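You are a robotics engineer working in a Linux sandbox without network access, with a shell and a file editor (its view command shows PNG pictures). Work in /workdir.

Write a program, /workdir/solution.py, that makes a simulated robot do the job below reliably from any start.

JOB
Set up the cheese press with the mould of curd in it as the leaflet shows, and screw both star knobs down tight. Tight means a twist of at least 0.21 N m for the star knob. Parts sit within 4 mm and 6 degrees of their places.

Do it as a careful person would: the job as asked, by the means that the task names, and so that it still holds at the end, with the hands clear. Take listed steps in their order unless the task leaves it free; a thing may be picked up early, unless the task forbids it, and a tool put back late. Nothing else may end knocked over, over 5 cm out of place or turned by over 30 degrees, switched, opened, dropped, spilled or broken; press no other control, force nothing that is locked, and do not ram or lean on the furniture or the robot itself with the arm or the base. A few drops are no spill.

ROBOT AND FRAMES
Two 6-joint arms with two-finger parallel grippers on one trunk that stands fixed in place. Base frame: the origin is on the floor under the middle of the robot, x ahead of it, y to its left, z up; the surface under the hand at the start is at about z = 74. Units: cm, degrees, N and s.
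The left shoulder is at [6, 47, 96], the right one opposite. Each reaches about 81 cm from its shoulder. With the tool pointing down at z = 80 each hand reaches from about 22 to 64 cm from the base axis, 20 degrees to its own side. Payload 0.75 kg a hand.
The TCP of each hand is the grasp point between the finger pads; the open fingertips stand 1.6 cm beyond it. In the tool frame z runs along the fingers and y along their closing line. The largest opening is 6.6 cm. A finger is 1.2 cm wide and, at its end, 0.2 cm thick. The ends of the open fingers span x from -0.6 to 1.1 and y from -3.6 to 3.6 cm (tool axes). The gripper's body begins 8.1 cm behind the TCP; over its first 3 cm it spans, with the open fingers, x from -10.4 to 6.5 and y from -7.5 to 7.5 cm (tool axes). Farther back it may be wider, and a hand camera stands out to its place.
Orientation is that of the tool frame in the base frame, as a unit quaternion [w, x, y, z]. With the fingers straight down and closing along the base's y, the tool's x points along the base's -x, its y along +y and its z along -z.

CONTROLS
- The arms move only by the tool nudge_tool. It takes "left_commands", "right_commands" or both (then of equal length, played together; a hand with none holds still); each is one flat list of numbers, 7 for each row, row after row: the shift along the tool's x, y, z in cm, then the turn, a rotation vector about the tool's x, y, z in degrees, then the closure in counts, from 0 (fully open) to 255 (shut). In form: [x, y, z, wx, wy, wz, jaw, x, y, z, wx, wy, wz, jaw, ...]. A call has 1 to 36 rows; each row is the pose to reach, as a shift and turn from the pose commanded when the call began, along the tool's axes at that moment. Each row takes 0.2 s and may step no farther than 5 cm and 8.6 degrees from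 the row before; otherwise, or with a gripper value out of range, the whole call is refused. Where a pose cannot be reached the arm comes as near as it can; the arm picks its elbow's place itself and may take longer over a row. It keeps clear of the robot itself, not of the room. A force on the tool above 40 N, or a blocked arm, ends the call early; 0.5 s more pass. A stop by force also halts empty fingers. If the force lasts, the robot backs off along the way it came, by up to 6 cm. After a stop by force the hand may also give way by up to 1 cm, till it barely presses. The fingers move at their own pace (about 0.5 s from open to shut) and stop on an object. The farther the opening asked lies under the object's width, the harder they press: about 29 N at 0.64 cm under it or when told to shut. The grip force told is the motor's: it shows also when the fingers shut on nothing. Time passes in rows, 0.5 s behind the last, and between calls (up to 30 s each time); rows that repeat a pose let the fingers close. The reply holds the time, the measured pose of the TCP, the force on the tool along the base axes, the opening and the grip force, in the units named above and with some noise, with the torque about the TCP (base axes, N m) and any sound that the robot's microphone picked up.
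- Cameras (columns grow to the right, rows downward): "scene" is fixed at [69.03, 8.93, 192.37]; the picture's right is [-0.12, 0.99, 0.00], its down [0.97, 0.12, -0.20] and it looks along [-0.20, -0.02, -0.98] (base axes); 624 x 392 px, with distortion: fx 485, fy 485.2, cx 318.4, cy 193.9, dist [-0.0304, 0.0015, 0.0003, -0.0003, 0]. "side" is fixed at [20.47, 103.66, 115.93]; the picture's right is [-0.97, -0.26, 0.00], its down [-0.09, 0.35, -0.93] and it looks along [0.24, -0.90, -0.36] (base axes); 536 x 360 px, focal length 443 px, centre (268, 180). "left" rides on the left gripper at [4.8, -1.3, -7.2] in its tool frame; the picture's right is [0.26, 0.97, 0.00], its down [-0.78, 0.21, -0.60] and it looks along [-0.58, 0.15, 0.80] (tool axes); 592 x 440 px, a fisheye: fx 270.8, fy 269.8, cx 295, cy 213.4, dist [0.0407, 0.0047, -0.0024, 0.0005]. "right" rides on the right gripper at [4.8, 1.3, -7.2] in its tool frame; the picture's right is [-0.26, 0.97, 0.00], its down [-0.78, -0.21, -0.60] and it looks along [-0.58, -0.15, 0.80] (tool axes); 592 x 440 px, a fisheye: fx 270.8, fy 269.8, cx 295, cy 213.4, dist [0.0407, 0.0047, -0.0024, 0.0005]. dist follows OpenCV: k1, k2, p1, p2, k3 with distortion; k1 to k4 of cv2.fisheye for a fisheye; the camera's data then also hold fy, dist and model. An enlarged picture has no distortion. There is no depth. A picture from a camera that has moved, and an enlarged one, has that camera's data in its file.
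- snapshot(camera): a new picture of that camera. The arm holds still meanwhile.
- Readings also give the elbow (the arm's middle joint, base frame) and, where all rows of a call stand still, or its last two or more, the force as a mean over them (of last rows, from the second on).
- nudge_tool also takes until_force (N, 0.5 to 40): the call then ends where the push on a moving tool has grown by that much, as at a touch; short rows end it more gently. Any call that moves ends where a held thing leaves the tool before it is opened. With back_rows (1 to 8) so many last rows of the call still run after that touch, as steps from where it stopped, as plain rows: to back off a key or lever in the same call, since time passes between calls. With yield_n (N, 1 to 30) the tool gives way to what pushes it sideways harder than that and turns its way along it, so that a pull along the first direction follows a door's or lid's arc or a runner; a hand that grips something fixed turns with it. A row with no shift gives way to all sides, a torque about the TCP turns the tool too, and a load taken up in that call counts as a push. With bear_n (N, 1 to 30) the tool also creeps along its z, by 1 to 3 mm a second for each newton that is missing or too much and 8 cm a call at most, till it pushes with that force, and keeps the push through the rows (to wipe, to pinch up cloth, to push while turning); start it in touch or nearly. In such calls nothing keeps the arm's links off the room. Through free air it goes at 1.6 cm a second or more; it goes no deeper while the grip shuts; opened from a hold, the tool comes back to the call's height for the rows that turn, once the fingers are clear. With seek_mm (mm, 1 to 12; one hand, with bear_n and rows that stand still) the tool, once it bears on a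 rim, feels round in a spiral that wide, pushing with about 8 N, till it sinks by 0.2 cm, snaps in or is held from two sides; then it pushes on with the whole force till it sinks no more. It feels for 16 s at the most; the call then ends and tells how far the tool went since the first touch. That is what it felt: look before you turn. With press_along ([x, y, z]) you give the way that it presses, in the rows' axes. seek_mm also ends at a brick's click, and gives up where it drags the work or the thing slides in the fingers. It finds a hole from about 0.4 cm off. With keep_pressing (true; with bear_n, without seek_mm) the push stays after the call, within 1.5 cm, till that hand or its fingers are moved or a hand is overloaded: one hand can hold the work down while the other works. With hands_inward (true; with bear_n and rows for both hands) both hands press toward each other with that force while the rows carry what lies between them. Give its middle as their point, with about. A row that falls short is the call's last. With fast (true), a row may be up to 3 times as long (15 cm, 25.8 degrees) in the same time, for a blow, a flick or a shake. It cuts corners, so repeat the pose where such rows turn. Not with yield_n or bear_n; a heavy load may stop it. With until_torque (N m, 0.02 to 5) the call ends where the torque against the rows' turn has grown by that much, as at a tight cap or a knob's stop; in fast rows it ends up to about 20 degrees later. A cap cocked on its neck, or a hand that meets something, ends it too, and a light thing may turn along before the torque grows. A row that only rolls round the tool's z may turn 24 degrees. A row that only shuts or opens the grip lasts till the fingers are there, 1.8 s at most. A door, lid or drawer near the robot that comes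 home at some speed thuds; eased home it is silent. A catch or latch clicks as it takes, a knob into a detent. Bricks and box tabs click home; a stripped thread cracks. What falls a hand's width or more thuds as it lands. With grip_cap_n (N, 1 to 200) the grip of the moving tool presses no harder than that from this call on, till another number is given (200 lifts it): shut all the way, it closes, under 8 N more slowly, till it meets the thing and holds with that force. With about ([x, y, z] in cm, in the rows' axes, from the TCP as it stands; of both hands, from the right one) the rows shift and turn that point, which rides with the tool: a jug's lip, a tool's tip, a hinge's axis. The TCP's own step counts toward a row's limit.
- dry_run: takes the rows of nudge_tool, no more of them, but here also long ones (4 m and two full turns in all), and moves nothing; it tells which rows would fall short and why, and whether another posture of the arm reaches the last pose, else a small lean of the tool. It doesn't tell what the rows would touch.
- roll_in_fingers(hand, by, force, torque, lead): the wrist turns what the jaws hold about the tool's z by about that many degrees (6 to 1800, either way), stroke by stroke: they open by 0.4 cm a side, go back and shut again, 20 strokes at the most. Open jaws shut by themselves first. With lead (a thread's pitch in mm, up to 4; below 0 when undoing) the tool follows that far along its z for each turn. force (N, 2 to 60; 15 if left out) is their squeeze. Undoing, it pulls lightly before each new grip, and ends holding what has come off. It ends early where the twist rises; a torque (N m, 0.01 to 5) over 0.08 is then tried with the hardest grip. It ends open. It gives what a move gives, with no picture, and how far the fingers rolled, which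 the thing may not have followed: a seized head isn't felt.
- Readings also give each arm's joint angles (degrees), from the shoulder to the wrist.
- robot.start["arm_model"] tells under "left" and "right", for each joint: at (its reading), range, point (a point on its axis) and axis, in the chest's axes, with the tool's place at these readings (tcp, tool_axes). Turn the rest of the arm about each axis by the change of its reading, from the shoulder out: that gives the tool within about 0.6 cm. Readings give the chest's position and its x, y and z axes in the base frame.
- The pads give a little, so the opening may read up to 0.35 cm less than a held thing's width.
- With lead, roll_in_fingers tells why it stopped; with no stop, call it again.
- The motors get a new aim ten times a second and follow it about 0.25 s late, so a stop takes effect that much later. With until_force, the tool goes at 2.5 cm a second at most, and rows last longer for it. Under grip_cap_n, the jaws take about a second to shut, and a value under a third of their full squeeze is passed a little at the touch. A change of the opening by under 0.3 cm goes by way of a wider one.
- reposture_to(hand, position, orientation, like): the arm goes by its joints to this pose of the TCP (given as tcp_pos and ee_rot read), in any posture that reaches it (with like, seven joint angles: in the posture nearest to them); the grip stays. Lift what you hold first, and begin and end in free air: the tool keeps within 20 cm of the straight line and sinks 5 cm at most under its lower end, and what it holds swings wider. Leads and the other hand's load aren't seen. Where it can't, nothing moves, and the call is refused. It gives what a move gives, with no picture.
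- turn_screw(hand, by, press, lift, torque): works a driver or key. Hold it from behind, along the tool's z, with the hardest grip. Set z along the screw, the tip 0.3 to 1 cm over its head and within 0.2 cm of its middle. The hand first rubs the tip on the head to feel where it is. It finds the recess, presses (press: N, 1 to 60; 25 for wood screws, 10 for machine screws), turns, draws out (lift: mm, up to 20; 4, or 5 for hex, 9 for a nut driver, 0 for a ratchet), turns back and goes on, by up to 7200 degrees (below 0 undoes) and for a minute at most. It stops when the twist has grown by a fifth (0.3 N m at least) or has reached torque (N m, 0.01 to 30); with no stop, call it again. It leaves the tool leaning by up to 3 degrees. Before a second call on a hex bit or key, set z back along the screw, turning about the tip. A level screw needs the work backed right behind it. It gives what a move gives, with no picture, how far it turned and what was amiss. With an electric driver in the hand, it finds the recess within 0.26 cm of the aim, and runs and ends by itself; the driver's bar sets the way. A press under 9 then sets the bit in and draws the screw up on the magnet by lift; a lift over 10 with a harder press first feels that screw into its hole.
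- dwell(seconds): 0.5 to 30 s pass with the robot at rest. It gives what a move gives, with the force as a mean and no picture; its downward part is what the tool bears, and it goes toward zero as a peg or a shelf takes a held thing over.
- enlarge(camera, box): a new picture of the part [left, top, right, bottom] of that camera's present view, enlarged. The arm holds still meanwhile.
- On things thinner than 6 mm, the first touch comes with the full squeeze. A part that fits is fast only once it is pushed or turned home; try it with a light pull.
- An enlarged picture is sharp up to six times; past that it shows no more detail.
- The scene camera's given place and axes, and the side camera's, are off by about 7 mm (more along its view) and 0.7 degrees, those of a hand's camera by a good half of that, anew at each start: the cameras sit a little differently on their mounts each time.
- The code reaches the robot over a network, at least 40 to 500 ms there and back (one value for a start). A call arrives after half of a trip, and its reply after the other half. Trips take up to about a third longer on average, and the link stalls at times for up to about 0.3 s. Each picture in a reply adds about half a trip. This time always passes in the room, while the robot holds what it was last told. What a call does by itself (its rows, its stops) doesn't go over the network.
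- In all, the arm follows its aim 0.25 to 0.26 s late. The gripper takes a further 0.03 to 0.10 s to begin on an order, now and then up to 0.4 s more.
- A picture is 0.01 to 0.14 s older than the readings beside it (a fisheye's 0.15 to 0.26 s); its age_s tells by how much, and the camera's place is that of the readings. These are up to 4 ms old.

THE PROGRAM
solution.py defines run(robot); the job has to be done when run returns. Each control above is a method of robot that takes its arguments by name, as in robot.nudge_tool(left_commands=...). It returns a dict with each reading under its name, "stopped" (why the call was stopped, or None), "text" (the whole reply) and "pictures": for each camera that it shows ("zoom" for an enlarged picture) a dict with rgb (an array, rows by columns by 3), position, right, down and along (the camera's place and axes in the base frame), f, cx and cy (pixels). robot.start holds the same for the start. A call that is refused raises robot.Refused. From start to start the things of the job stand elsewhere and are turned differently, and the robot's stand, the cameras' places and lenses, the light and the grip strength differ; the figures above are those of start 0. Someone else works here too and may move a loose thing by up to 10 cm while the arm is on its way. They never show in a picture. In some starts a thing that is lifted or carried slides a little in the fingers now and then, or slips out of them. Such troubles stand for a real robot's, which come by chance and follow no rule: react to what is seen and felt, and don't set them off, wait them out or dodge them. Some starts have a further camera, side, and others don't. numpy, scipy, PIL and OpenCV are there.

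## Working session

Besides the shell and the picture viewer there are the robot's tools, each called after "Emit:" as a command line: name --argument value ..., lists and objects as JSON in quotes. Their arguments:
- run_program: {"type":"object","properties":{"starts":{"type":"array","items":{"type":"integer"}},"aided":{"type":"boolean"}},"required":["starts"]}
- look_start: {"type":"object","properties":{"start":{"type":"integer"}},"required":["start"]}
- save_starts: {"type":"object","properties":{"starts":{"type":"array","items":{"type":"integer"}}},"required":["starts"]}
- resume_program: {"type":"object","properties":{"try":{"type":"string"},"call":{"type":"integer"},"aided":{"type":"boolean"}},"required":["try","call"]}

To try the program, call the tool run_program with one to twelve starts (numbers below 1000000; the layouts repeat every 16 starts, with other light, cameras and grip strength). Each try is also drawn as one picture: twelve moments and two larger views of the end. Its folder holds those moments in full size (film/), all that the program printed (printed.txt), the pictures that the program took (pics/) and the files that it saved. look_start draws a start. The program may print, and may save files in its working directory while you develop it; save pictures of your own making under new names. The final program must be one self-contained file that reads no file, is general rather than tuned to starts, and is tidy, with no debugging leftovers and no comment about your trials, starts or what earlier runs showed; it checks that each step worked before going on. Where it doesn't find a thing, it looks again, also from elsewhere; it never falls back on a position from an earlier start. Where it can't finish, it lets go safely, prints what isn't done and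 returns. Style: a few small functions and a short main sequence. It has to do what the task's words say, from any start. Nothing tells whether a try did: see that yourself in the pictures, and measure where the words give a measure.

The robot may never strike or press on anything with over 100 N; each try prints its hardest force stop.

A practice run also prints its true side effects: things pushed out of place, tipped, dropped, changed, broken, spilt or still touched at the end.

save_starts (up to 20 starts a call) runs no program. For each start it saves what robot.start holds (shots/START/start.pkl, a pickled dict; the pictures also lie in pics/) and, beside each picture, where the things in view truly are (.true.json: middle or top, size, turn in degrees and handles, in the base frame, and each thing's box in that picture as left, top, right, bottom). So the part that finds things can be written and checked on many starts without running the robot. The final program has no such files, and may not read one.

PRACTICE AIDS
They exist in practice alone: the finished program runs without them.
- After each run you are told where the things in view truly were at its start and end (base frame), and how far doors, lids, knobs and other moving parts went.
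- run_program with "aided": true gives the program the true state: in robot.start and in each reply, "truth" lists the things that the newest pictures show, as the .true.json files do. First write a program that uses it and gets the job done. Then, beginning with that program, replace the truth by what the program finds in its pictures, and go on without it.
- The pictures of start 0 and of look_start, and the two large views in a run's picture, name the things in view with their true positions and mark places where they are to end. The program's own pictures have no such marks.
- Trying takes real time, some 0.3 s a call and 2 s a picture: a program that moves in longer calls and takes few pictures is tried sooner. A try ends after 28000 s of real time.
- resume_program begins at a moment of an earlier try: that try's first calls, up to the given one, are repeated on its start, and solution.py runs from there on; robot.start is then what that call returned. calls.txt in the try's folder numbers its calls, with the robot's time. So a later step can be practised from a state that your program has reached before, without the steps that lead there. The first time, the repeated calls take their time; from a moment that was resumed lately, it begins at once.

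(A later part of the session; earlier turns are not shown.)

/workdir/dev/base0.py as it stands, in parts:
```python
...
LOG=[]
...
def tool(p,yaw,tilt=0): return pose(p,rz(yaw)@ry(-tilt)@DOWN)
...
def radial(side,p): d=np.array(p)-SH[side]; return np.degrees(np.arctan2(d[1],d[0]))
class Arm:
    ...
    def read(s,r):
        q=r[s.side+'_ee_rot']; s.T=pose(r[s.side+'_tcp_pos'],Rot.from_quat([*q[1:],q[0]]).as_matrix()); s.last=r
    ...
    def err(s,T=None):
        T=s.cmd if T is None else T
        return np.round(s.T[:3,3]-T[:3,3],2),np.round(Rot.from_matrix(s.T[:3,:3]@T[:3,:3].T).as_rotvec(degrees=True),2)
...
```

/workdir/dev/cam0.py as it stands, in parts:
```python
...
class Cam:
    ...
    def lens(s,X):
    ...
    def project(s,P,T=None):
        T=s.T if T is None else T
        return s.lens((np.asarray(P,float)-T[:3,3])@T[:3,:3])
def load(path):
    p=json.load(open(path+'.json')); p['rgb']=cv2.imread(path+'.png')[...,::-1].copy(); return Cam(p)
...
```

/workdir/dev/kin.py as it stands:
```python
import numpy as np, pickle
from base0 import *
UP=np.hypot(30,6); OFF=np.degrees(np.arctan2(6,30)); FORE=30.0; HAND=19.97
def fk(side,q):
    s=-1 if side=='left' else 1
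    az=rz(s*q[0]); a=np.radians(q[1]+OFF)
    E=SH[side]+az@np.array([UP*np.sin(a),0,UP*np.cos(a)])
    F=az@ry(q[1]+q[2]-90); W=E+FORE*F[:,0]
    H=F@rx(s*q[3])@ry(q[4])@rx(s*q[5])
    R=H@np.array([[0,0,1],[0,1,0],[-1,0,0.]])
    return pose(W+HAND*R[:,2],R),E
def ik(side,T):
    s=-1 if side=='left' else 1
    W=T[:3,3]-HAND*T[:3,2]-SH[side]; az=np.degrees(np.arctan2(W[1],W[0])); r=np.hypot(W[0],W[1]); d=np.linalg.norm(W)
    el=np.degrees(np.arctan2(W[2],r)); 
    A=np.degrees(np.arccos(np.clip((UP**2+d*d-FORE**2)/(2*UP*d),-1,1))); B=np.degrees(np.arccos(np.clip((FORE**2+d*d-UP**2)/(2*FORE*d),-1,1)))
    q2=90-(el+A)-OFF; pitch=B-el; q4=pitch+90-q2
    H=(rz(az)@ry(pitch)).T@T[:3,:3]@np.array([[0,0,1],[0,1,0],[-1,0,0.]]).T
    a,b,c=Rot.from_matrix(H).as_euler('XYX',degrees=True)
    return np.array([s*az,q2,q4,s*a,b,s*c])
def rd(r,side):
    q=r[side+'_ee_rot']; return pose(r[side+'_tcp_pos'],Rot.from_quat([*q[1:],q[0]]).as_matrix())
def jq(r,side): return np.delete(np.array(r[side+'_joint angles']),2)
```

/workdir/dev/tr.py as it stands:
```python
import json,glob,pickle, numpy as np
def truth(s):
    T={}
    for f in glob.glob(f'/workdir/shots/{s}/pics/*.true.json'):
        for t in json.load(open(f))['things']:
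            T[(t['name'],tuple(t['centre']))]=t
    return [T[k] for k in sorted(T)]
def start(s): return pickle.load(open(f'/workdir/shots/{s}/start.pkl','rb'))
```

View /tmp/a.png

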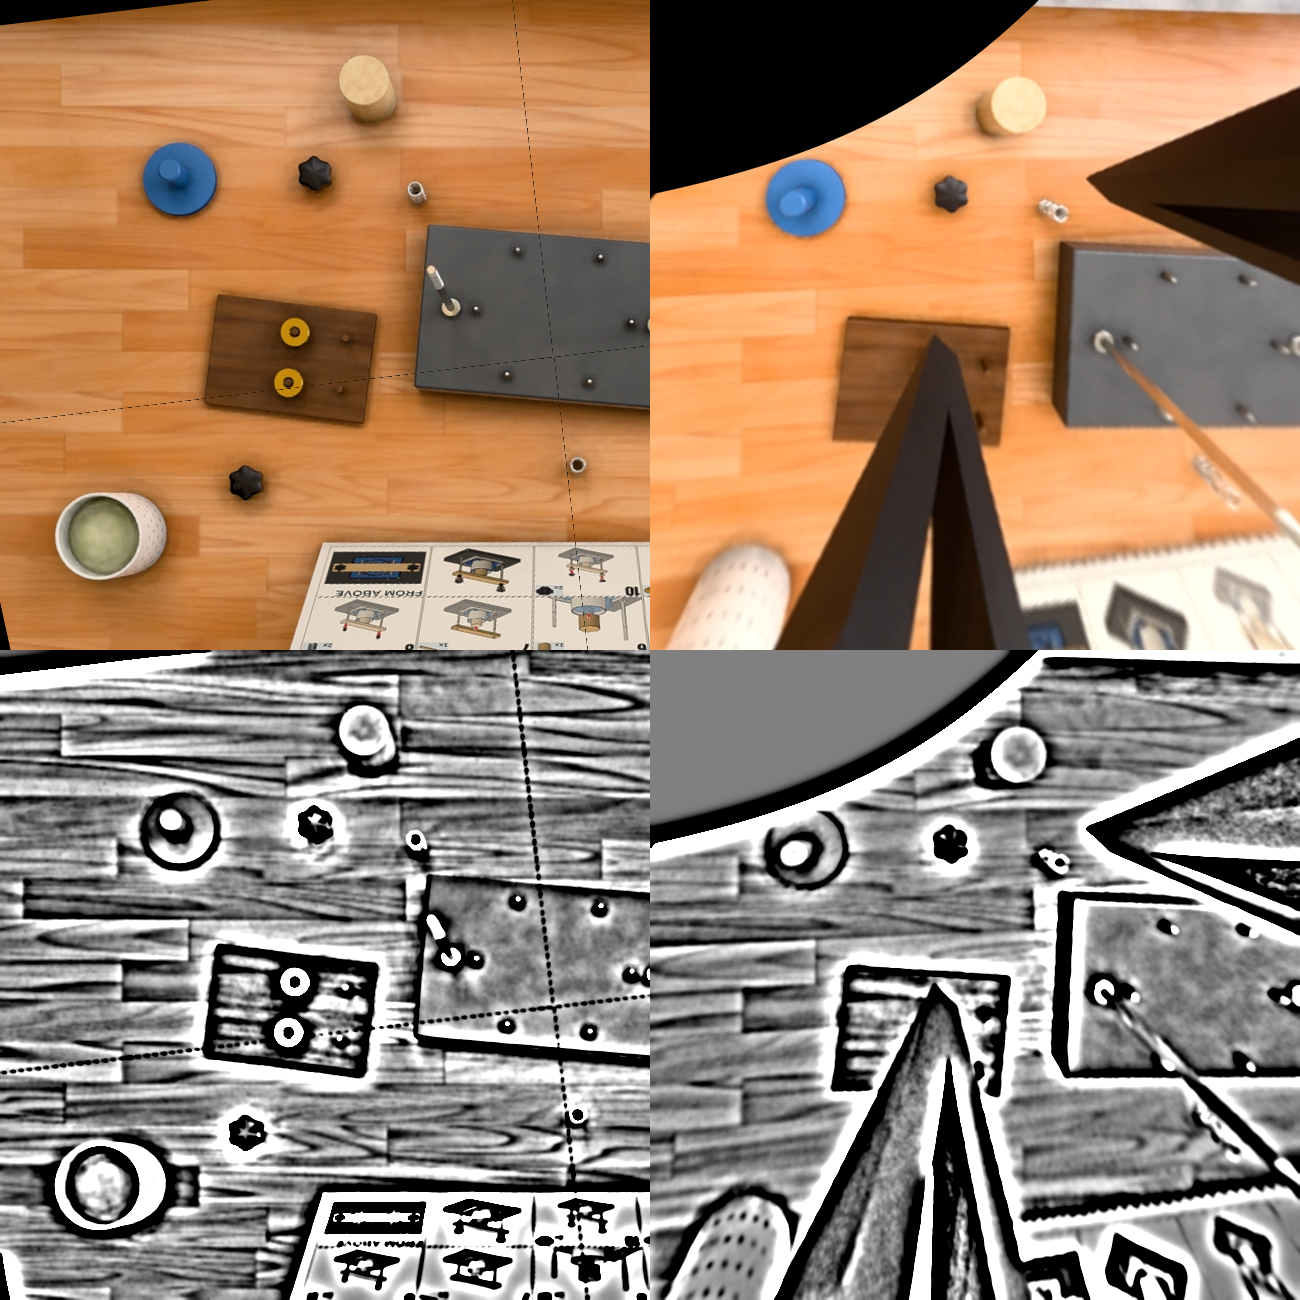

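```bash
cd /workdir/dev; cat > loc0.py <<'EOF'
from cam0 import *
from scipy.optimize import least_squares
TABLE=74.0
X0,Y0,RES=10.0,-80.0,0.1
NX,NY=850,1550
def blur(a,s): return cv2.GaussianBlur(a,(0,0),s)
def wood(rgb):
    r,g,b=np.moveaxis(blur(rgb.astype(np.float32),1.0)+1,-1,0)
    h=(g-b)/np.maximum(r-b,1)
    return (r>110)&(r-b>0.17*r)&(h>0.25)&(h<0.66)
def grain(rgb,ok):
    w=ok.astype(np.float32); g=np.log(rgb[...,1].astype(np.float32)+rgb[...,2]+20)
    mean=lambda a,s: blur(a*w,s)/np.maximum(blur(w,s),1e-3)
    d=mean(g,0.9)-mean(g,4.5)
    return np.clip(d/np.sqrt(mean(d*d,9)+0.004**2),-2,2)*w
def grid(i0,i1,j0,j1):
    X,Y=np.meshgrid(X0+RES*np.arange(i0,i1),Y0+RES*np.arange(j0,j1),indexing='ij')
    return np.stack([X,Y,np.full_like(X,TABLE)],-1)
def warp(c,img,T,i0,i1,j0,j1,step=4):
    ni,nj=-(-(i1-i0)//step),-(-(j1-j0)//step)
    X,Y=np.meshgrid(X0+RES*(i0+(np.arange(-1,ni+1)+.5)*step-.5),Y0+RES*(j0+(np.arange(-1,nj+1)+.5)*step-.5),indexing='ij')
    uv=c.project(np.stack([X,Y,np.full_like(X,TABLE)],-1),T).astype(np.float32)
    uv=cv2.resize(uv,None,fx=step,fy=step,interpolation=cv2.INTER_LINEAR)[step:step+i1-i0,step:step+j1-j0]
    return cv2.remap(img,uv,None,cv2.INTER_LINEAR)
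def rays(c,uv):
    xy=(np.asarray(uv,float)-c.c)/c.f
    if c.model=='fisheye':
        d=np.linalg.norm(xy,axis=-1); t=d.copy(); k=c.k
        for _ in range(6): t2=t*t; t=d/(1+t2*(k[0]+t2*(k[1]+t2*(k[2]+t2*k[3]))))
        return np.concatenate([xy*(np.sin(t)/np.maximum(d,1e-9))[...,None],np.cos(t)[...,None]],-1)
    v=np.concatenate([xy,np.ones_like(xy[...,:1])],-1)
    for _ in range(5): v[...,:2]+=(uv-c.lens(v))/c.f
    return v/np.linalg.norm(v,axis=-1,keepdims=True)
def build_map(cams):
    rgb=np.zeros((NX,NY,3),np.uint8); best=np.zeros((NX,NY),np.float32)
    for c in cams:
        h,w=c.rgb.shape[:2]; inside=np.zeros((h,w),np.uint8); inside[1:-1,1:-1]=1
        d=warp(c,cv2.distanceTransform(inside,cv2.DIST_L1,3),c.T,0,NX,0,NY); o=warp(c,c.rgb,c.T,0,NX,0,NY)
        rgb[d>best]=o[d>best]; best=np.maximum(best,d)
    ok=cv2.erode((wood(rgb)&(best>1)).astype(np.uint8),np.ones((7,7)))>0
    return rgb,grain(rgb,ok)
def moved(T,x):
    N=T.copy(); N[:3,:3]=Rot.from_rotvec(x[3:]).as_matrix()@T[:3,:3]; N[:3,3]+=x[:3]; return N
def matches(c,T,M,size,reach,shrink):
    h=T[2,3]-TABLE; span=min(22+0.9*h,48)
    mid=T[:2,3]+0.4*span*T[:2,2]
    i0,i1=np.clip((np.array([-span,span])+mid[0]-X0)/RES,0,NX).astype(int); j0,j1=np.clip((np.array([-span,span])+mid[1]-Y0)/RES,0,NY).astype(int)
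    ok=cv2.erode(wood(c.rgb).astype(np.uint8),np.ones((5,5)),borderValue=0)
    V=grain(warp(c,c.rgb,T,i0,i1,j0,j1),warp(c,ok*255,T,i0,i1,j0,j1)>250)
    W=M[i0:i1,j0:j1]
    if shrink>1:
        V,W=[cv2.resize(blur(a,0.6*shrink),None,fx=1/shrink,fy=1/shrink,interpolation=cv2.INTER_AREA) for a in (V,W)]
    res=RES*shrink; n=int(size/res); m=int(reach/res); W=np.pad(W,m); out=[]
    for i in range(0,V.shape[0]-n,n*2//3):
        for j in range(0,V.shape[1]-n,n*2//3):
            t=V[i:i+n,j:j+n]; use=(t!=0)
            if use.mean()<0.4: continue
            p=np.array([X0+RES*i0,Y0+RES*j0])+(np.array([i,j])+np.argwhere(use).mean(0)+.5)*res-.5*RES
            if np.linalg.norm(p-T[:2,3])>4.5*h: continue
            w=W[i:i+n+2*m,j:j+n+2*m]
            s=cv2.matchTemplate(w,t,cv2.TM_CCORR)/np.sqrt((t*t).sum()*(cv2.matchTemplate(w*w,use.astype(np.float32),cv2.TM_CCORR)+0.05*use.sum()))
            a,b=np.unravel_index(s.argmax(),s.shape)
            if s[a,b]<0.45 or not(0<a<2*m and 0<b<2*m): continue
            q=s[a-1:a+2,b-1:b+2]; g=np.array([q[2,1]-q[0,1],q[1,2]-q[1,0]])/2
            xy=(q[2,0]+q[0,2]-q[0,0]-q[2,2])/4
            H=np.array([[2*q[1,1]-q[0,1]-q[2,1],xy],[xy,2*q[1,1]-q[1,0]-q[1,2]]]); e,E=np.linalg.eigh(H)
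            if e[0]<=1e-4: continue
            d=np.array([a-m,b-m])+np.clip(np.linalg.solve(H,g),-1.5,1.5)
            out.append((p,p+d*res,(E*np.sqrt(e*use.mean()*4/(1.05-s[a,b]))).T/res,s[a,b]))
    return [np.array(v) for v in zip(*out)]
def locate(c,T0,M,coarse=True,verbose=False):
    T=T0; rng=np.random.default_rng(0)
    for size,reach,shrink in ([(8,5,2),(7,1.6,2)] if coarse else [])+[(5,0.8,1),(5,0.4,1)]:
        m=matches(c,T,M,size,reach,shrink)
        if not m or len(m[0])<6: return None
        P,Q,W,S=m; d=np.c_[P,np.full(len(P),TABLE)]-T[:3,3]; h=-d[0,2]
        g=d[:,:2]/h; J=np.zeros((len(P),2,6)); J[:,0,0]=J[:,1,1]=1; J[:,:,2]=g
        for k in range(3):
            w=np.cross(np.eye(3)[k],d); J[:,:,3+k]=w[:,:2]+g*w[:,2:]
        A=np.einsum('nij,njk->nik',W,J); b=np.einsum('nij,nj->ni',W,Q-P)
        prior=np.diag(1/np.array([1.5,1.5,1.5,.08,.08,.08])**2)
        AA=np.einsum('nik,nil->nkl',A,A); Ab=np.einsum('nik,ni->nk',A,b)
        idx=rng.integers(0,len(P),(600,3)); xs=np.linalg.solve(AA[idx].sum(1)+prior,Ab[idx].sum(1)[...,None])[...,0]
        r2=((np.einsum('nik,sk->sni',A,xs)-b)**2).sum(-1); cost=np.minimum(r2,4).sum(1)+0.5*np.einsum('sk,kl,sl->s',xs,prior,xs); x=xs[cost.argmin()]
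        for _ in range(8):
            r2=((A@x-b)**2).sum(-1); w=1/(1+r2/1.0)**2
            N=(AA*w[:,None,None]).sum(0); x=np.linalg.solve(N+prior,w@Ab)
        T=moved(T,x)
        if verbose: print('  ',size,reach,len(P),(r2<2).sum(),np.median(S).round(2),np.sqrt(np.median(r2)).round(2),x[:3].round(2),np.degrees(x[3:]).round(2))
    return T,(r2<2).sum(),len(P),np.sqrt(np.diag(np.linalg.inv(N+prior)))
EOF
python3 - <<'EOF'
from loc0 import *
import time
np.set_printoptions(precision=2,suppress=True,linewidth=200)
P='../runs/004_start0/pics/'
rgb,M=build_map([load(P+f'{i:03d}_zoom') for i in (8,9,10,11)])
cv2.imwrite('/tmp/a.png',np.clip(128+M*60,0,255).astype(np.uint8))
for n in ['000_left','000_right']+[f'{i:03d}_right' for i in (15,17,19,21,24,26,28,30,33,35)]:
    c=load(P+n); t=time.time(); r=locate(c,c.T,M,verbose=n in('000_left','028_right'))
    if r is None: print(n,None); continue
    T,k,m,sd=r
    print(n,k,m,'dp',T[:3,3]-c.T[:3,3],'dr',Rot.from_matrix(T[:3,:3]@c.T[:3,:3].T).as_rotvec(degrees=True),'sd',sd[:3],np.degrees(sd[3:]),round(time.time()-t,2))
EOF
```

```text
   8 5 105 88 0.65 0.5 [-0.17  0.91  0.61] [-2.03  1.03  2.86]
   7 1.6 146 130 0.78 0.31 [-0.05  0.02  0.  ] [ 0.02 -0.02  0.01]
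   5 0.8 245 235 0.82 0.39 [-0.01 -0.01 -0.01] [ 0.01 -0.02  0.01]
   5 0.4 224 221 0.84 0.36 [ 0. -0.  0.] [0. 0. 0.]
000_left 221 224 dp [-0.22  0.91  0.61] dr [-2.    1.    2.88] sd [0.02 0.03 0.02] [0.03 0.04 0.01] 0.63
000_right 212 212 dp [-0.3   0.35  0.38] dr [4.47 2.99 1.45] sd [0.02 0.04 0.02] [0.04 0.03 0.01] 0.67
015_right 179 179 dp [-0.13 -0.21  0.25] dr [ 4.56  2.36 -0.64] sd [0.02 0.03 0.02] [0.03 0.04 0.02] 0.58
017_right 111 118 dp [0.19 0.49 0.54] dr [ 4.11  2.01 -0.98] sd [0.01 0.03 0.02] [0.03 0.03 0.03] 0.38
019_right 108 114 dp [ 0.03  0.64 -0.12] dr [ 3.93  0.97 -1.68] sd [0.01 0.03 0.02] [0.04 0.04 0.04] 0.38
021_right 85 91 dp [-0.36 -0.2  -0.02] dr [ 4.2   1.25 -0.32] sd [0.03 0.04 0.03] [0.05 0.08 0.05] 0.35
024_right 55 58 dp [0.45 0.22 0.49] dr [ 3.07  1.19 -1.38] sd [0.03 0.07 0.04] [0.08 0.09 0.12] 0.24
026_right 78 79 dp [ 0.   -0.03 -0.13] dr [ 3.02  0.19 -0.78] sd [0.02 0.05 0.05] [0.08 0.08 0.07] 0.27
   8 5 10 8 0.56 0.89 [0.2  0.03 0.59] [ 1.74 -0.03 -2.72]
   7 1.6 32 32 0.76 0.26 [ 0.03 -0.44 -0.08] [ 0.76 -0.12  0.88]
   5 0.8 55 54 0.87 0.19 [ 0.02 -0.08 -0.04] [ 0.17 -0.06  0.14]
   5 0.4 57 56 0.87 0.17 [ 0.   -0.01 -0.  ] [ 0.01 -0.    0.01]
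028_right 56 57 dp [ 0.25 -0.49  0.47] dr [ 2.69 -0.18 -1.69] sd [0.03 0.05 0.04] [0.09 0.08 0.11] 0.23
030_right 43 43 dp [ 0.2   0.08 -0.63] dr [ 2.64 -0.7  -1.27] sd [0.03 0.12 0.09] [0.14 0.12 0.15] 0.27
033_right 126 130 dp [ 0.59 -0.11 -0.5 ] dr [ 4.02  0.3  -0.14] sd [0.03 0.06 0.06] [0.06 0.07 0.04] 0.48
035_right 125 128 dp [ 0.41 -0.54  0.31] dr [3.64 1.34 1.  ] sd [0.03 0.06 0.06] [0.06 0.07 0.04] 0.47
```

```bash
cd /workdir
sed -n '/^UP=/,$p' dev/kin.py > /tmp/k.py; cat dev/base0.py /tmp/k.py - > solution.py <<'EOF'
def both(robot,A,Qs,**k):
    kw={}
    for a,Q in zip(A,Qs):
        out=[]
        for q in Q:
            T=fk(a.side,q)[0]; D=np.linalg.inv(a.cmd)@T
            out+=[*D[:3,3],*Rot.from_matrix(D[:3,:3]).as_rotvec(degrees=True),a.jaw]
        kw[a.side+'_commands']=[float(v) for v in out]; a.cmd=T
    r=robot.nudge_tool(**kw,**k); LOG[-1][1]['q']=[Q[-1] for Q in Qs]; LOG[-1][1]['tag']=TAG[0]
    for a in A: a.read(r)
TAG=['']
def main(robot):
    L,R=Arm(robot,'left'),Arm(robot,'right')
    A=[L,R]; Q0=[]
    for a,p,t in ((L,[45,30,90],0),(R,[66,-25,100],35)):
        T=tool(p,radial(a.side,p),t); q=Rot.from_matrix(T[:3,:3]).as_quat()
        r=robot.reposture_to(hand=a.side,position=[float(v) for v in p],orientation=[float(q[3]),*map(float,q[:3])]); a.cmd=T; a.read(r); print(a.err(),r['text'][-300:]); Q0.append(ik(a.side,T))
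    sg=np.array([1,1,-1,1,1,1.])
    TAG[0]='ramp'
    for v in list(np.arange(1,15)*.15)+list(2.1-np.arange(1,29)*.15):
        both(robot,A,[[q+sg*v] for q in Q0])
    amp=np.array([.4,1.6,1.0,.6,.8,1.0])
    for name,k,per,n in (('d1',1.5,1,16),('d2',2.5,1,16),('d3',1.5,2,24),('d4',2.5,1,32)):
        TAG[0]=name
        for s in (1,-1,1,-1):
            both(robot,A,[[q+sg*s*3]*2 for q in Q0])
            both(robot,A,[[q]*2 for q in Q0])
            both(robot,A,[[q+sg*amp*k*(1-i/n)*(-1)**(i//per) for i in range(n+1)] for q in Q0])
EOF
```

```text
(no output)
```

Emit:
run_program --starts '[0]' --aided true

```text
start 0: the program crashed; ended at 36 s after 45 calls; force stops 0; side effects: none; picture: runs/005_start0/film.png
truly, at the start (base frame, cm): press base middle [51.7, 9.1, 85.2], turned -95.0 degrees; whey pan middle [39.0, 34.9, 75.2], turned 7.0 degrees; draining grid middle [59.7, 36.3, 76.1], turned -81.0 degrees; cheese mould middle [73.1, -33.5, 77.6], turned -21.0 degrees; follower middle [37.7, -28.2, 76.0], turned -100.0 degrees; pressing block middle [29.5, -9.1, 76.8], turned -40.0 degrees; cross bar middle [42.2, 50.5, 75.0], turned -16.0 degrees; spring middle [39.3, -4.4, 75.6], turned -119.0 degrees; brass washer middle [58.1, -16.8, 76.0], turned -97.0 degrees; spring middle [66.0, 11.5, 75.6], turned -151.0 degrees; brass washer middle [53.1, -16.2, 76.0], turned -97.0 degrees; star knob middle [67.9, -21.1, 75.1], turned 33.0 degrees; star knob middle [37.5, -14.4, 75.1], turned 32.0 degrees; peg board middle [55.6, -17.0, 75.2], turned 173.0 degrees
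truly, at the end (base frame, cm): press base middle [51.7, 9.1, 85.2], turned -95.0 degrees; whey pan middle [39.0, 34.9, 75.2], turned 7.0 degrees; draining grid middle [59.7, 36.3, 76.1], turned -81.0 degrees; cheese mould middle [73.1, -33.5, 77.6], turned -21.0 degrees; follower middle [37.7, -28.2, 76.0], turned -100.0 degrees; pressing block middle [29.5, -9.1, 76.8], turned -40.0 degrees; cross bar middle [42.2, 50.5, 75.0], turned -16.0 degrees; spring middle [39.3, -4.4, 75.6], turned -119.0 degrees; brass washer middle [58.1, -16.8, 76.0], turned -97.0 degrees; spring middle [66.0, 11.5, 75.6], turned -151.0 degrees; brass washer middle [53.1, -16.2, 76.0], turned -97.0 degrees; star knob middle [67.9, -21.1, 75.1], turned 33.0 degrees; star knob middle [37.5, -14.4, 75.1], turned 32.0 degrees; peg board middle [55.6, -17.0, 75.2], turned 173.0 degrees; leaflet middle [83.3, 7.4, 87.3], turned -90.0 degrees
(array([-0.06, -0.13, -0.06]), array([0.09, 0.45, 0.01])) tact_force: [1.9, 3.1, 1.5]
right_moment: [-0.06, 0.06, 0.0]
right_width: 6.62
right_finger_force: 0.1
right_joint angles: [52.5, 19.6, 0.0, 71.2, -0.1, 90.0, 52.4]
right_elbow: [15.41, -34.61, 122.45]
chest position: [-0.0, 0.02, 96.0]
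chest axes: [[1.0, 0.0, 0.0], [0.0, 1.0, 0.0], [0.0, 0.0, 1.0]]
(array([-0.4 , -0.07, -1.17]), array([-0.59,  1.85, -0.16])) ct_force: [-8.1, -3.2, -1.7]
right_moment: [-0.06, 0.12, 0.0]
right_width: 6.62
right_finger_force: 0.1
right_joint angles: [20.2, 36.5, 0.0, 55.3, -0.2, 55.2, 0.4]
right_elbow: [27.21, -39.14, 116.71]
chest position: [-0.0, 0.02, 96.0]
chest axes: [[1.0, 0.0, 0.0], [0.0, 1.0, 0.0], [0.0, 0.0, 1.0]]
Traceback (most recent call last):
  File "solution.py", line 49, in run
    try: main(robot)
         ~~~~^^^^^^^
  File "solution.py", line 97, in main
    both(robot,A,[[q+sg*s*3]*2 for q in Q0])
    ~~~~^^^^^^^^^^^^^^^^^^^^^^^^^^^^^^^^^^^^
  File "solution.py", line 80, in both
    r=robot.nudge_tool(**kw,**k); LOG[-1][1]['q']=[Q[-1] for Q in Qs]; LOG[-1][1]['tag']=TAG[0]
  File "solution.py", line 12, in f
    t=time.time(); r=getattr(s.r,n)(**k); r['wall']=time.time()-t; s.keep(n,k,r); return r
                     ~~~~~~~~~~~~~~^^^^^
Refused: row 1 steps farther than a row can; nothing moved
```

```bash
cd /workdir/dev; cat > an1.py <<'EOF'
from kin import *
import glob
np.set_printoptions(precision=2,suppress=True,linewidth=200,formatter={'float':lambda v:f'{v:5.2f}'})
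def fuse(r,side):
    q=jq(r,side); T=rd(r,side); E=np.array(r[side+'_elbow'])
    def res(x):
        A,B=fk(side,x); return np.r_[(x-q)/.04,(A[:3,3]-T[:3,3])/.012,(B-E)/.012,Rot.from_matrix(A[:3,:3]@T[:3,:3].T).as_rotvec(degrees=True)/.04]
    from scipy.optimize import least_squares
    s=least_squares(res,q); return s.x,s.cost
if __name__=='__main__':
  LOG=pickle.load(open(sorted(glob.glob('../runs/*'))[-1]+'/log.pkl','rb'))
  for i,(n,k,r) in enumerate(LOG):
    if 'q' in k:
        if k['tag']!='ramp' and len(k['left_commands'])<20 and abs(k['left_commands'][1])<0: continue
        a=[fuse(r,s) for s in('left','right')]
        print(k['tag'],len(k['left_commands'])//7,k['q'][0]-a[0][0],k['q'][1]-a[1][0],f"{a[0][1]:.0f} {a[1][1]:.0f} {r['wall']:.1f}")
EOF
python3 an1.py
```

```text
ramp 1 [ 0.04 -0.48  0.32  0.10 -0.34  0.10] [-0.03 -0.59 -0.43  0.44 -0.70 -0.18] 306 195 0.7
ramp 1 [-0.07 -0.11 -0.13  0.24  0.03  0.13] [-0.06 -0.44 -0.59  0.53 -0.41 -0.15] 168 98 0.7
ramp 1 [ 0.15  0.12 -0.51  0.09  0.26  0.11] [ 0.09 -0.29 -0.75  0.22 -0.30 -0.04] 272 440 0.7
ramp 1 [ 0.04 -0.07 -0.43  0.23  0.29 -0.02] [ 0.09 -0.43 -0.58  0.21 -0.21 -0.08] 115 452 1.5
ramp 1 [ 0.07 -0.27 -0.41  0.14  0.31  0.05] [ 0.01 -0.39 -0.73  0.58 -0.05 -0.11] 200 404 0.5
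ramp 1 [ 0.01 -0.20 -0.71  0.22  0.13 -0.03] [ 0.13 -0.40 -0.70  0.23  0.07 -0.03] 56 373 0.6
ramp 1 [ 0.07 -0.11 -0.79  0.33  0.26  0.14] [ 0.21 -0.44 -0.79  0.21  0.25 -0.00] 99 174 0.7
ramp 1 [ 0.06 -0.29 -0.44  0.18 -0.25  0.12] [ 0.12 -0.63 -0.45  0.49 -0.46 -0.10] 19 36 0.6
ramp 1 [ 0.13 -0.18 -0.55  0.26 -0.14  0.30] [ 0.15 -0.53 -0.59  0.22 -0.33 -0.07] 33 150 0.5
ramp 1 [ 0.16 -0.25 -0.65  0.28  0.03 -0.07] [-0.01 -0.59 -0.42  0.40 -0.29 -0.23] 217 83 0.5
ramp 1 [ 0.07 -0.16 -0.76  0.21  0.16 -0.15] [ 0.01 -0.61 -0.39  0.38 -0.19  0.06] 309 251 1.2
ramp 1 [ 0.24 -0.50 -0.59  0.10  0.12  0.17] [-0.05 -0.22 -0.90  0.53  0.05 -0.12] 469 145 0.5
ramp 1 [ 0.01 -0.14 -0.87  0.37  0.37  0.05] [ 0.09 -0.14 -1.03  0.19  0.18 -0.06] 159 199 0.5
ramp 1 [ 0.04 -0.29 -0.63  0.28 -0.11  0.19] [ 0.10 -0.64 -0.24  0.29 -0.56 -0.10] 274 319 0.5
ramp 1 [-0.10 -0.49 -0.42  0.17 -0.26  0.09] [-0.09 -0.86 -0.05  0.15 -0.68 -0.37] 83 304 0.6
ramp 1 [-0.26 -0.65 -0.26  0.06 -0.41 -0.07] [-0.07 -1.01  0.14 -0.02 -0.82 -0.24] 79 317 0.8
ramp 1 [-0.13 -0.71 -0.19 -0.15 -0.54 -0.08] [-0.20 -1.19  0.34  0.14 -0.94 -0.37] 257 326 0.7
ramp 1 [-0.17 -0.87 -0.01 -0.00 -0.27 -0.23] [-0.29 -1.01  0.06  0.28 -0.44 -0.45] 242 394 1.2
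ramp 1 [-0.23 -1.21  0.27 -0.16 -0.48 -0.39] [-0.11 -1.54  0.62  0.03 -0.71 -0.21] 125 181 0.5
ramp 1 [-0.26 -1.35  0.22  0.04 -0.27 -0.18] [-0.12 -1.66  0.76  0.10 -0.88 -0.18] 156 192 0.5
ramp 1 [-0.30 -1.51  0.38 -0.08 -0.40 -0.11] [-0.22 -1.70  0.19  0.26 -0.36 -0.29] 173 13 0.5
ramp 1 [-0.42 -1.66  0.53  0.07 -0.58 -0.25] [-0.21 -1.85  0.22  0.14 -0.43 -0.16] 186 48 0.5
ramp 1 [-0.22 -1.67  0.46 -0.11 -0.62 -0.30] [-0.11 -2.04  0.41  0.01 -0.59 -0.15] 73 157 0.5
ramp 1 [-0.18 -1.77  0.53 -0.24 -0.74 -0.26] [-0.14 -2.28  0.16  0.21 -0.27 -0.11] 127 212 0.6
ramp 1 [-0.32 -1.93  0.32  0.19 -0.43 -0.24] [-0.12 -2.40  0.22  0.09 -0.33 -0.14] 134 257 1.1
ramp 1 [-0.36 -2.06  0.35  0.06 -0.59 -0.18] [ 0.00 -2.40  0.18 -0.16 -0.46 -0.02] 182 100 0.5
ramp 1 [-0.17 -2.32  0.32 -0.06 -0.50 -0.12] [-0.02 -2.56 -0.22 -0.29  0.05 -0.02] 152 33 0.5
ramp 1 [-0.13 -2.44  0.45 -0.20 -0.65 -0.13] [ 0.00 -2.69 -0.19 -0.38  0.07  0.12] 165 53 0.7
ramp 1 [-0.06 -2.14 -0.03 -0.12 -0.26 -0.17] [-0.01 -2.81 -0.06 -0.16 -0.11  0.04] 532 672 0.7
ramp 1 [-0.13 -2.28  0.10 -0.24 -0.33 -0.34] [-0.01 -2.95  0.10 -0.27 -0.34  0.06] 501 538 0.5
ramp 1 [-0.09 -2.43  0.19 -0.14 -0.34 -0.07] [ 0.05 -3.08  0.29 -0.30 -0.50  0.20] 640 86 0.6
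ramp 1 [-0.21 -2.25  0.05 -0.16 -0.29 -0.18] [-0.07 -2.91  0.28 -0.27 -0.32  0.14] 84 177 1.2
ramp 1 [-0.25 -2.42  0.19  0.04 -0.25 -0.31] [ 0.11 -2.75 -0.09 -0.59 -0.31  0.29] 148 180 0.7
ramp 1 [-0.23 -2.49  0.31 -0.09 -0.39 -0.39] [-0.14 -2.89  0.15  0.13 -0.24  0.07] 221 64 0.6
ramp 1 [-0.23 -1.87 -0.31  0.02  0.02 -0.09] [-0.13 -2.86  0.14  0.00 -0.39  0.04] 818 161 0.6
ramp 1 [-0.20 -2.18 -0.02 -0.12 -0.18 -0.16] [ 0.00 -2.78  0.05 -0.34 -0.48  0.17] 68 312 0.6
ramp 1 [-0.15 -1.86 -0.21 -0.06 -0.07 -0.10] [-0.00 -2.47 -0.71 -0.47  0.20  0.24] 153 154 0.9
ramp 1 [-0.18 -2.01 -0.10 -0.18 -0.22 -0.25] [-0.15 -2.64 -0.54 -0.12  0.21  0.12] 177 53 0.7
ramp 1 [-0.14 -1.84 -0.37 -0.11  0.08 -0.25] [-0.01 -2.76 -0.38 -0.32 -0.36  0.22] 293 119 1.5
ramp 1 [-0.09 -2.32  0.06 -0.16 -0.21 -0.23] [-0.13 -2.78 -0.25 -0.30 -0.30  0.20] 56 384 0.5
ramp 1 [-0.11 -2.15 -0.11 -0.11 -0.00  0.02] [-0.05 -2.76 -0.12 -0.13 -0.42  0.20] 314 142 0.6
ramp 1 [ 0.04 -2.10 -0.10 -0.29 -0.13  0.07] [-0.09 -3.08  0.25 -0.25 -0.63  0.24] 61 170 0.6
```

```bash
cd /workdir/dev; python3 - <<'EOF'
from an1 import *
LOG=pickle.load(open(sorted(glob.glob('../runs/*'))[-1]+'/log.pkl','rb'))
for i,(n,k,r) in enumerate(LOG):
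    if 'q' in k and i%1==0 and i<36:
        s='right'; q=jq(r,s); T,E=fk(s,q); Tr=rd(r,s)
        print(np.array(k['q'][1])-q,'q',q,'dp',Tr[:3,3]-T[:3,3],'dE',r[s+'_elbow']-E,'dR',Rot.from_matrix(Tr[:3,:3]@T[:3,:3].T).as_rotvec(degrees=True))
EOF
```

```text
[ 0.09 -0.64 -0.46  0.35 -0.65 -0.05] q [20.20 36.70 55.20 -0.20 55.00  0.20] dp [-0.04  0.03  0.09] dE [-0.03  0.25  0.06] dR [ 0.06 -0.03 -0.11]
[ 0.04 -0.49 -0.61  0.50 -0.40 -0.10] q [20.40 36.70 55.20 -0.20 54.90  0.40] dp [-0.05  0.04  0.07] dE [-0.00  0.17  0.06] dR [ 0.13 -0.08  0.05]
[ 0.19 -0.64 -0.36  0.15 -0.35  0.05] q [20.40 37.00 54.80  0.30 55.00  0.40] dp [-0.05  0.03  0.03] dE [-0.32  0.08  0.33] dR [ 0.01  0.07 -0.06]
[ 0.04 -0.49 -0.51  0.30 -0.20 -0.10] q [20.70 37.00 54.80  0.30 55.00  0.70] dp [-0.02  0.02  0.00] dE [-0.19 -0.28 -0.15] dR [-0.04  0.03 -0.08]
[ 0.09 -0.54 -0.56  0.45 -0.05  0.05] q [20.80 37.20 54.70  0.30 55.00  0.70] dp [-0.02 -0.06  0.02] dE [-0.17  0.27  0.17] dR [ 0.09  0.06 -0.14]
[ 0.14 -0.39 -0.71  0.20  0.10  0.00] q [20.90 37.20 54.70  0.70 55.00  0.90] dp [-0.04 -0.01 -0.01] dE [ 0.24  0.10  0.19] dR [-0.03 -0.06 -0.07]
[ 0.09 -0.44 -0.86  0.35  0.25 -0.05] q [21.10 37.40 54.70  0.70 55.00  1.10] dp [ 0.01 -0.04  0.06] dE [ 0.16 -0.19  0.02] dR [ 0.13 -0.11 -0.05]
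[ 0.14 -0.69 -0.41  0.50 -0.50 -0.10] q [21.20 37.80 54.10  0.70 55.90  1.30] dp [-0.02  0.02  0.02] dE [ 0.03  0.01  0.10] dR [ 0.05 -0.14 -0.01]
[ 0.19 -0.74 -0.36  0.25 -0.45 -0.05] q [21.30 38.00 53.90  1.10 56.00  1.40] dp [-0.02  0.05  0.03] dE [-0.19 -0.08  0.17] dR [ 0.11 -0.18 -0.01]
[ 0.04 -0.59 -0.41  0.40 -0.30 -0.20] q [21.60 38.00 53.80  1.10 56.00  1.70] dp [-0.03  0.05 -0.02] dE [-0.12 -0.02 -0.10] dR [ 0.01 -0.02 -0.01]
[ 0.09 -0.54 -0.56  0.35 -0.15  0.05] q [21.70 38.10 53.80  1.30 56.00  1.60] dp [-0.05  0.04  0.07] dE [ 0.20  0.18  0.02] dR [ 0.08 -0.17  0.10]
[-0.06 -0.39 -0.71  0.50 -0.00 -0.10] q [22.00 38.10 53.80  1.30 56.00  1.90] dp [ 0.00 -0.05  0.02] dE [-0.23 -0.04  0.07] dR [ 0.04 -0.07 -0.03]
[ 0.09 -0.34 -0.76  0.15  0.15 -0.05] q [22.00 38.20 53.70  1.80 56.00  2.00] dp [-0.02 -0.05 -0.01] dE [-0.26 -0.06  0.11] dR [-0.01  0.03 -0.01]
[ 0.14 -0.59 -0.31  0.30 -0.50 -0.10] q [22.10 38.60 53.10  1.80 56.80  2.20] dp [-0.04  0.03  0.01] dE [-0.17 -0.05 -0.25] dR [ 0.01  0.03  0.04]
[-0.11 -0.84 -0.06  0.15 -0.65 -0.35] q [22.20 38.70 53.00  1.80 56.80  2.30] dp [-0.02 -0.03 -0.01] dE [-0.18 -0.10 -0.21] dR [-0.01  0.02 -0.08]
[-0.06 -0.99  0.09 -0.00 -0.80 -0.20] q [22.00 38.70 53.00  1.80 56.80  2.00] dp [ 0.01  0.00  0.02] dE [-0.21 -0.02 -0.21] dR [ 0.10  0.07 -0.03]
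[-0.21 -1.24  0.34  0.15 -0.95 -0.35] q [22.00 38.80 52.90  1.50 56.80  2.00] dp [-0.01 -0.04  0.05] dE [-0.24 -0.03 -0.17] dR [ 0.18 -0.11  0.01]
[-0.26 -1.29  0.39  0.20 -0.50 -0.40] q [21.90 38.70 53.00  1.30 56.20  1.90] dp [-0.01 -0.03  0.02] dE [-0.13  0.06  0.39] dR [-0.05  0.03 -0.07]
[-0.11 -1.44  0.54  0.05 -0.65 -0.25] q [21.60 38.70 53.00  1.30 56.20  1.60] dp [-0.02  0.01 -0.05] dE [ 0.24  0.04  0.04] dR [-0.05  0.06  0.06]
[-0.16 -1.59  0.69  0.10 -0.80 -0.20] q [21.50 38.70 53.00  1.10 56.20  1.40] dp [-0.04 -0.08 -0.03] dE [ 0.22  0.08  0.04] dR [ 0.01  0.03  0.02]
[-0.21 -1.74  0.24  0.25 -0.35 -0.25] q [21.40 38.70 53.60  0.80 55.60  1.30] dp [-0.03 -0.01 -0.00] dE [-0.06  0.01 -0.00] dR [ 0.03 -0.01 -0.06]
[-0.16 -1.89  0.29  0.10 -0.40 -0.10] q [21.20 38.70 53.70  0.80 55.50  1.00] dp [-0.05 -0.01 -0.02] dE [-0.09  0.08 -0.00] dR [ 0.04  0.03 -0.04]
[-0.01 -2.04  0.34 -0.05 -0.55 -0.05] q [20.90 38.70 53.80  0.80 55.50  0.80] dp [-0.04  0.04  0.06] dE [ 0.02  0.23  0.02] dR [ 0.09 -0.04 -0.05]
[-0.16 -2.19 -0.01  0.20 -0.20 -0.10] q [20.90 38.70 54.30  0.40 55.00  0.70] dp [-0.03 -0.04  0.05] dE [ 0.23  0.09 -0.02] dR [ 0.05 -0.11 -0.04]
[-0.11 -2.24  0.04  0.05 -0.25 -0.05] q [20.70 38.60 54.40  0.40 54.90  0.50] dp [-0.03 -0.04 -0.03] dE [ 0.24  0.18 -0.06] dR [ 0.03  0.01 -0.15]
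[-0.06 -2.39  0.19 -0.10 -0.40 -0.10] q [20.50 38.60 54.40  0.40 54.90  0.40] dp [-0.06 -0.03 -0.03] dE [ 0.10 -0.15 -0.02] dR [-0.06  0.01  0.04]
[-0.01 -2.54 -0.36 -0.25  0.05 -0.05] q [20.30 38.60 55.10  0.40 54.30  0.20] dp [ 0.00  0.03  0.10] dE [ 0.05 -0.02 -0.06] dR [ 0.10 -0.16  0.07]
[ 0.04 -2.69 -0.31 -0.40  0.10  0.10] q [20.10 38.60 55.20  0.40 54.10 -0.10] dp [-0.03  0.04  0.10] dE [-0.01 -0.00 -0.10] dR [-0.02 -0.16  0.06]
[-0.11 -2.74 -0.16  0.05 -0.05 -0.05] q [20.10 38.50 55.20 -0.20 54.10 -0.10] dp [-0.02  0.04  0.01] dE [ 0.38 -0.22  0.11] dR [ 0.04  0.06  0.00]
[-0.06 -2.89 -0.01 -0.10 -0.30  0.00] q [19.90 38.50 55.20 -0.20 54.20 -0.30] dp [-0.03  0.06  0.03] dE [ 0.35 -0.15  0.11] dR [ 0.07 -0.02  0.00]
[-0.01 -3.04  0.14 -0.25 -0.45  0.25] q [19.70 38.50 55.20 -0.20 54.20 -0.70] dp [-0.01 -0.03  0.08] dE [ 0.08 -0.08 -0.11] dR [ 0.07 -0.10 -0.20]
[-0.06 -2.79  0.09 -0.30 -0.30  0.20] q [19.60 38.10 55.40 -0.30 53.90 -0.80] dp [ 0.02 -0.03  0.03] dE [ 0.17  0.17 -0.05] dR [ 0.11 -0.08 -0.07]
[-0.01 -2.94  0.04 -0.45 -0.25  0.25] q [19.40 38.10 55.60 -0.30 53.70 -1.00] dp [-0.04 -0.07  0.09] dE [-0.05 -0.27  0.11] dR [ 0.08  0.08 -0.08]
```

```bash
cd /workdir; python3 - <<'EOF'
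s=open('solution.py').read()
i=s.index("    TAG[0]='ramp'")
s=s[:i]+'''    amp=np.array([.4,1.6,.8,.5,.6,.4])
    for name,k,per,n in (('d1',1.3,1,16),('d2',2,1,16),('d3',1.3,2,24),('d4',2,1,32),('d5',1.3,1,32),('d6',3,1,8)):
        TAG[0]=name
        for s in (1,-1,1,-1):
            both(robot,A,[[q+sg*s*1.5,q+sg*s*3,q+sg*s*4,q+sg*s*3,q+sg*s*1.5,q] for q in Q0])
            both(robot,A,[[q+sg*amp*k*(1-i/n)*(-1)**(i//per) for i in range(n+1)] for q in Q0],fast=True)
'''
open('solution.py','w').write(s)
s=open('dev/an1.py').read().replace("(B-E)/.012,","").replace("/.012","/.025").replace("/.04]","/.08]")
open('dev/an1.py','w').write(s)
EOF
```

```text
(no output)
```

Emit:
run_program --starts '[0]' --aided true

```text
start 0: the program ran to its end; ended at 167 s after 50 calls; force stops 0; side effects: none; picture: runs/006_start0/film.png
truly, at the start (base frame, cm): press base middle [51.7, 9.1, 85.2], turned -95.0 degrees; whey pan middle [39.0, 34.9, 75.2], turned 7.0 degrees; draining grid middle [59.7, 36.3, 76.1], turned -81.0 degrees; cheese mould middle [73.1, -33.5, 77.6], turned -21.0 degrees; follower middle [37.7, -28.2, 76.0], turned -100.0 degrees; pressing block middle [29.5, -9.1, 76.8], turned -40.0 degrees; cross bar middle [42.2, 50.5, 75.0], turned -16.0 degrees; spring middle [39.3, -4.4, 75.6], turned -119.0 degrees; brass washer middle [58.1, -16.8, 76.0], turned -97.0 degrees; spring middle [66.0, 11.5, 75.6], turned -151.0 degrees; brass washer middle [53.1, -16.2, 76.0], turned -97.0 degrees; star knob middle [67.9, -21.1, 75.1], turned 33.0 degrees; star knob middle [37.5, -14.4, 75.1], turned 32.0 degrees; peg board middle [55.6, -17.0, 75.2], turned 173.0 degrees
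truly, at the end (base frame, cm): press base middle [51.7, 9.1, 85.2], turned -95.0 degrees; whey pan middle [39.0, 34.9, 75.2], turned 7.0 degrees; draining grid middle [59.7, 36.3, 76.1], turned -81.0 degrees; cheese mould middle [73.1, -33.5, 77.6], turned -21.0 degrees; follower middle [37.7, -28.2, 76.0], turned -100.0 degrees; pressing block middle [29.5, -9.1, 76.8], turned -40.0 degrees; cross bar middle [42.2, 50.5, 75.0], turned -16.0 degrees; spring middle [39.3, -4.4, 75.6], turned -119.0 degrees; brass washer middle [58.1, -16.8, 76.0], turned -97.0 degrees; spring middle [66.0, 11.5, 75.6], turned -151.0 degrees; brass washer middle [53.1, -16.2, 76.0], turned -97.0 degrees; star knob middle [67.9, -21.1, 75.1], turned 33.0 degrees; star knob middle [37.5, -14.4, 75.1], turned 32.0 degrees; peg board middle [55.6, -17.0, 75.2], turned 173.0 degrees; leaflet middle [83.3, 7.4, 87.3], turned -90.0 degrees
(array([-0.06, -0.13, -0.06]), array([0.09, 0.45, 0.01])) tact_force: [1.9, 3.1, 1.5]
right_moment: [-0.06, 0.06, 0.0]
right_width: 6.62
right_finger_force: 0.1
right_joint angles: [52.5, 19.6, 0.0, 71.2, -0.1, 90.0, 52.4]
right_elbow: [15.41, -34.61, 122.45]
chest position: [-0.0, 0.02, 96.0]
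chest axes: [[1.0, 0.0, 0.0], [0.0, 1.0, 0.0], [0.0, 0.0, 1.0]]
(array([-0.4 , -0.07, -1.17]), array([-0.59,  1.85, -0.16])) ct_force: [-8.1, -3.2, -1.7]
right_moment: [-0.06, 0.12, 0.0]
right_width: 6.62
right_finger_force: 0.1
right_joint angles: [20.2, 36.5, 0.0, 55.3, -0.2, 55.2, 0.4]
right_elbow: [27.21, -39.14, 116.71]
chest position: [-0.0, 0.02, 96.0]
chest axes: [[1.0, 0.0, 0.0], [0.0, 1.0, 0.0], [0.0, 0.0, 1.0]]
```

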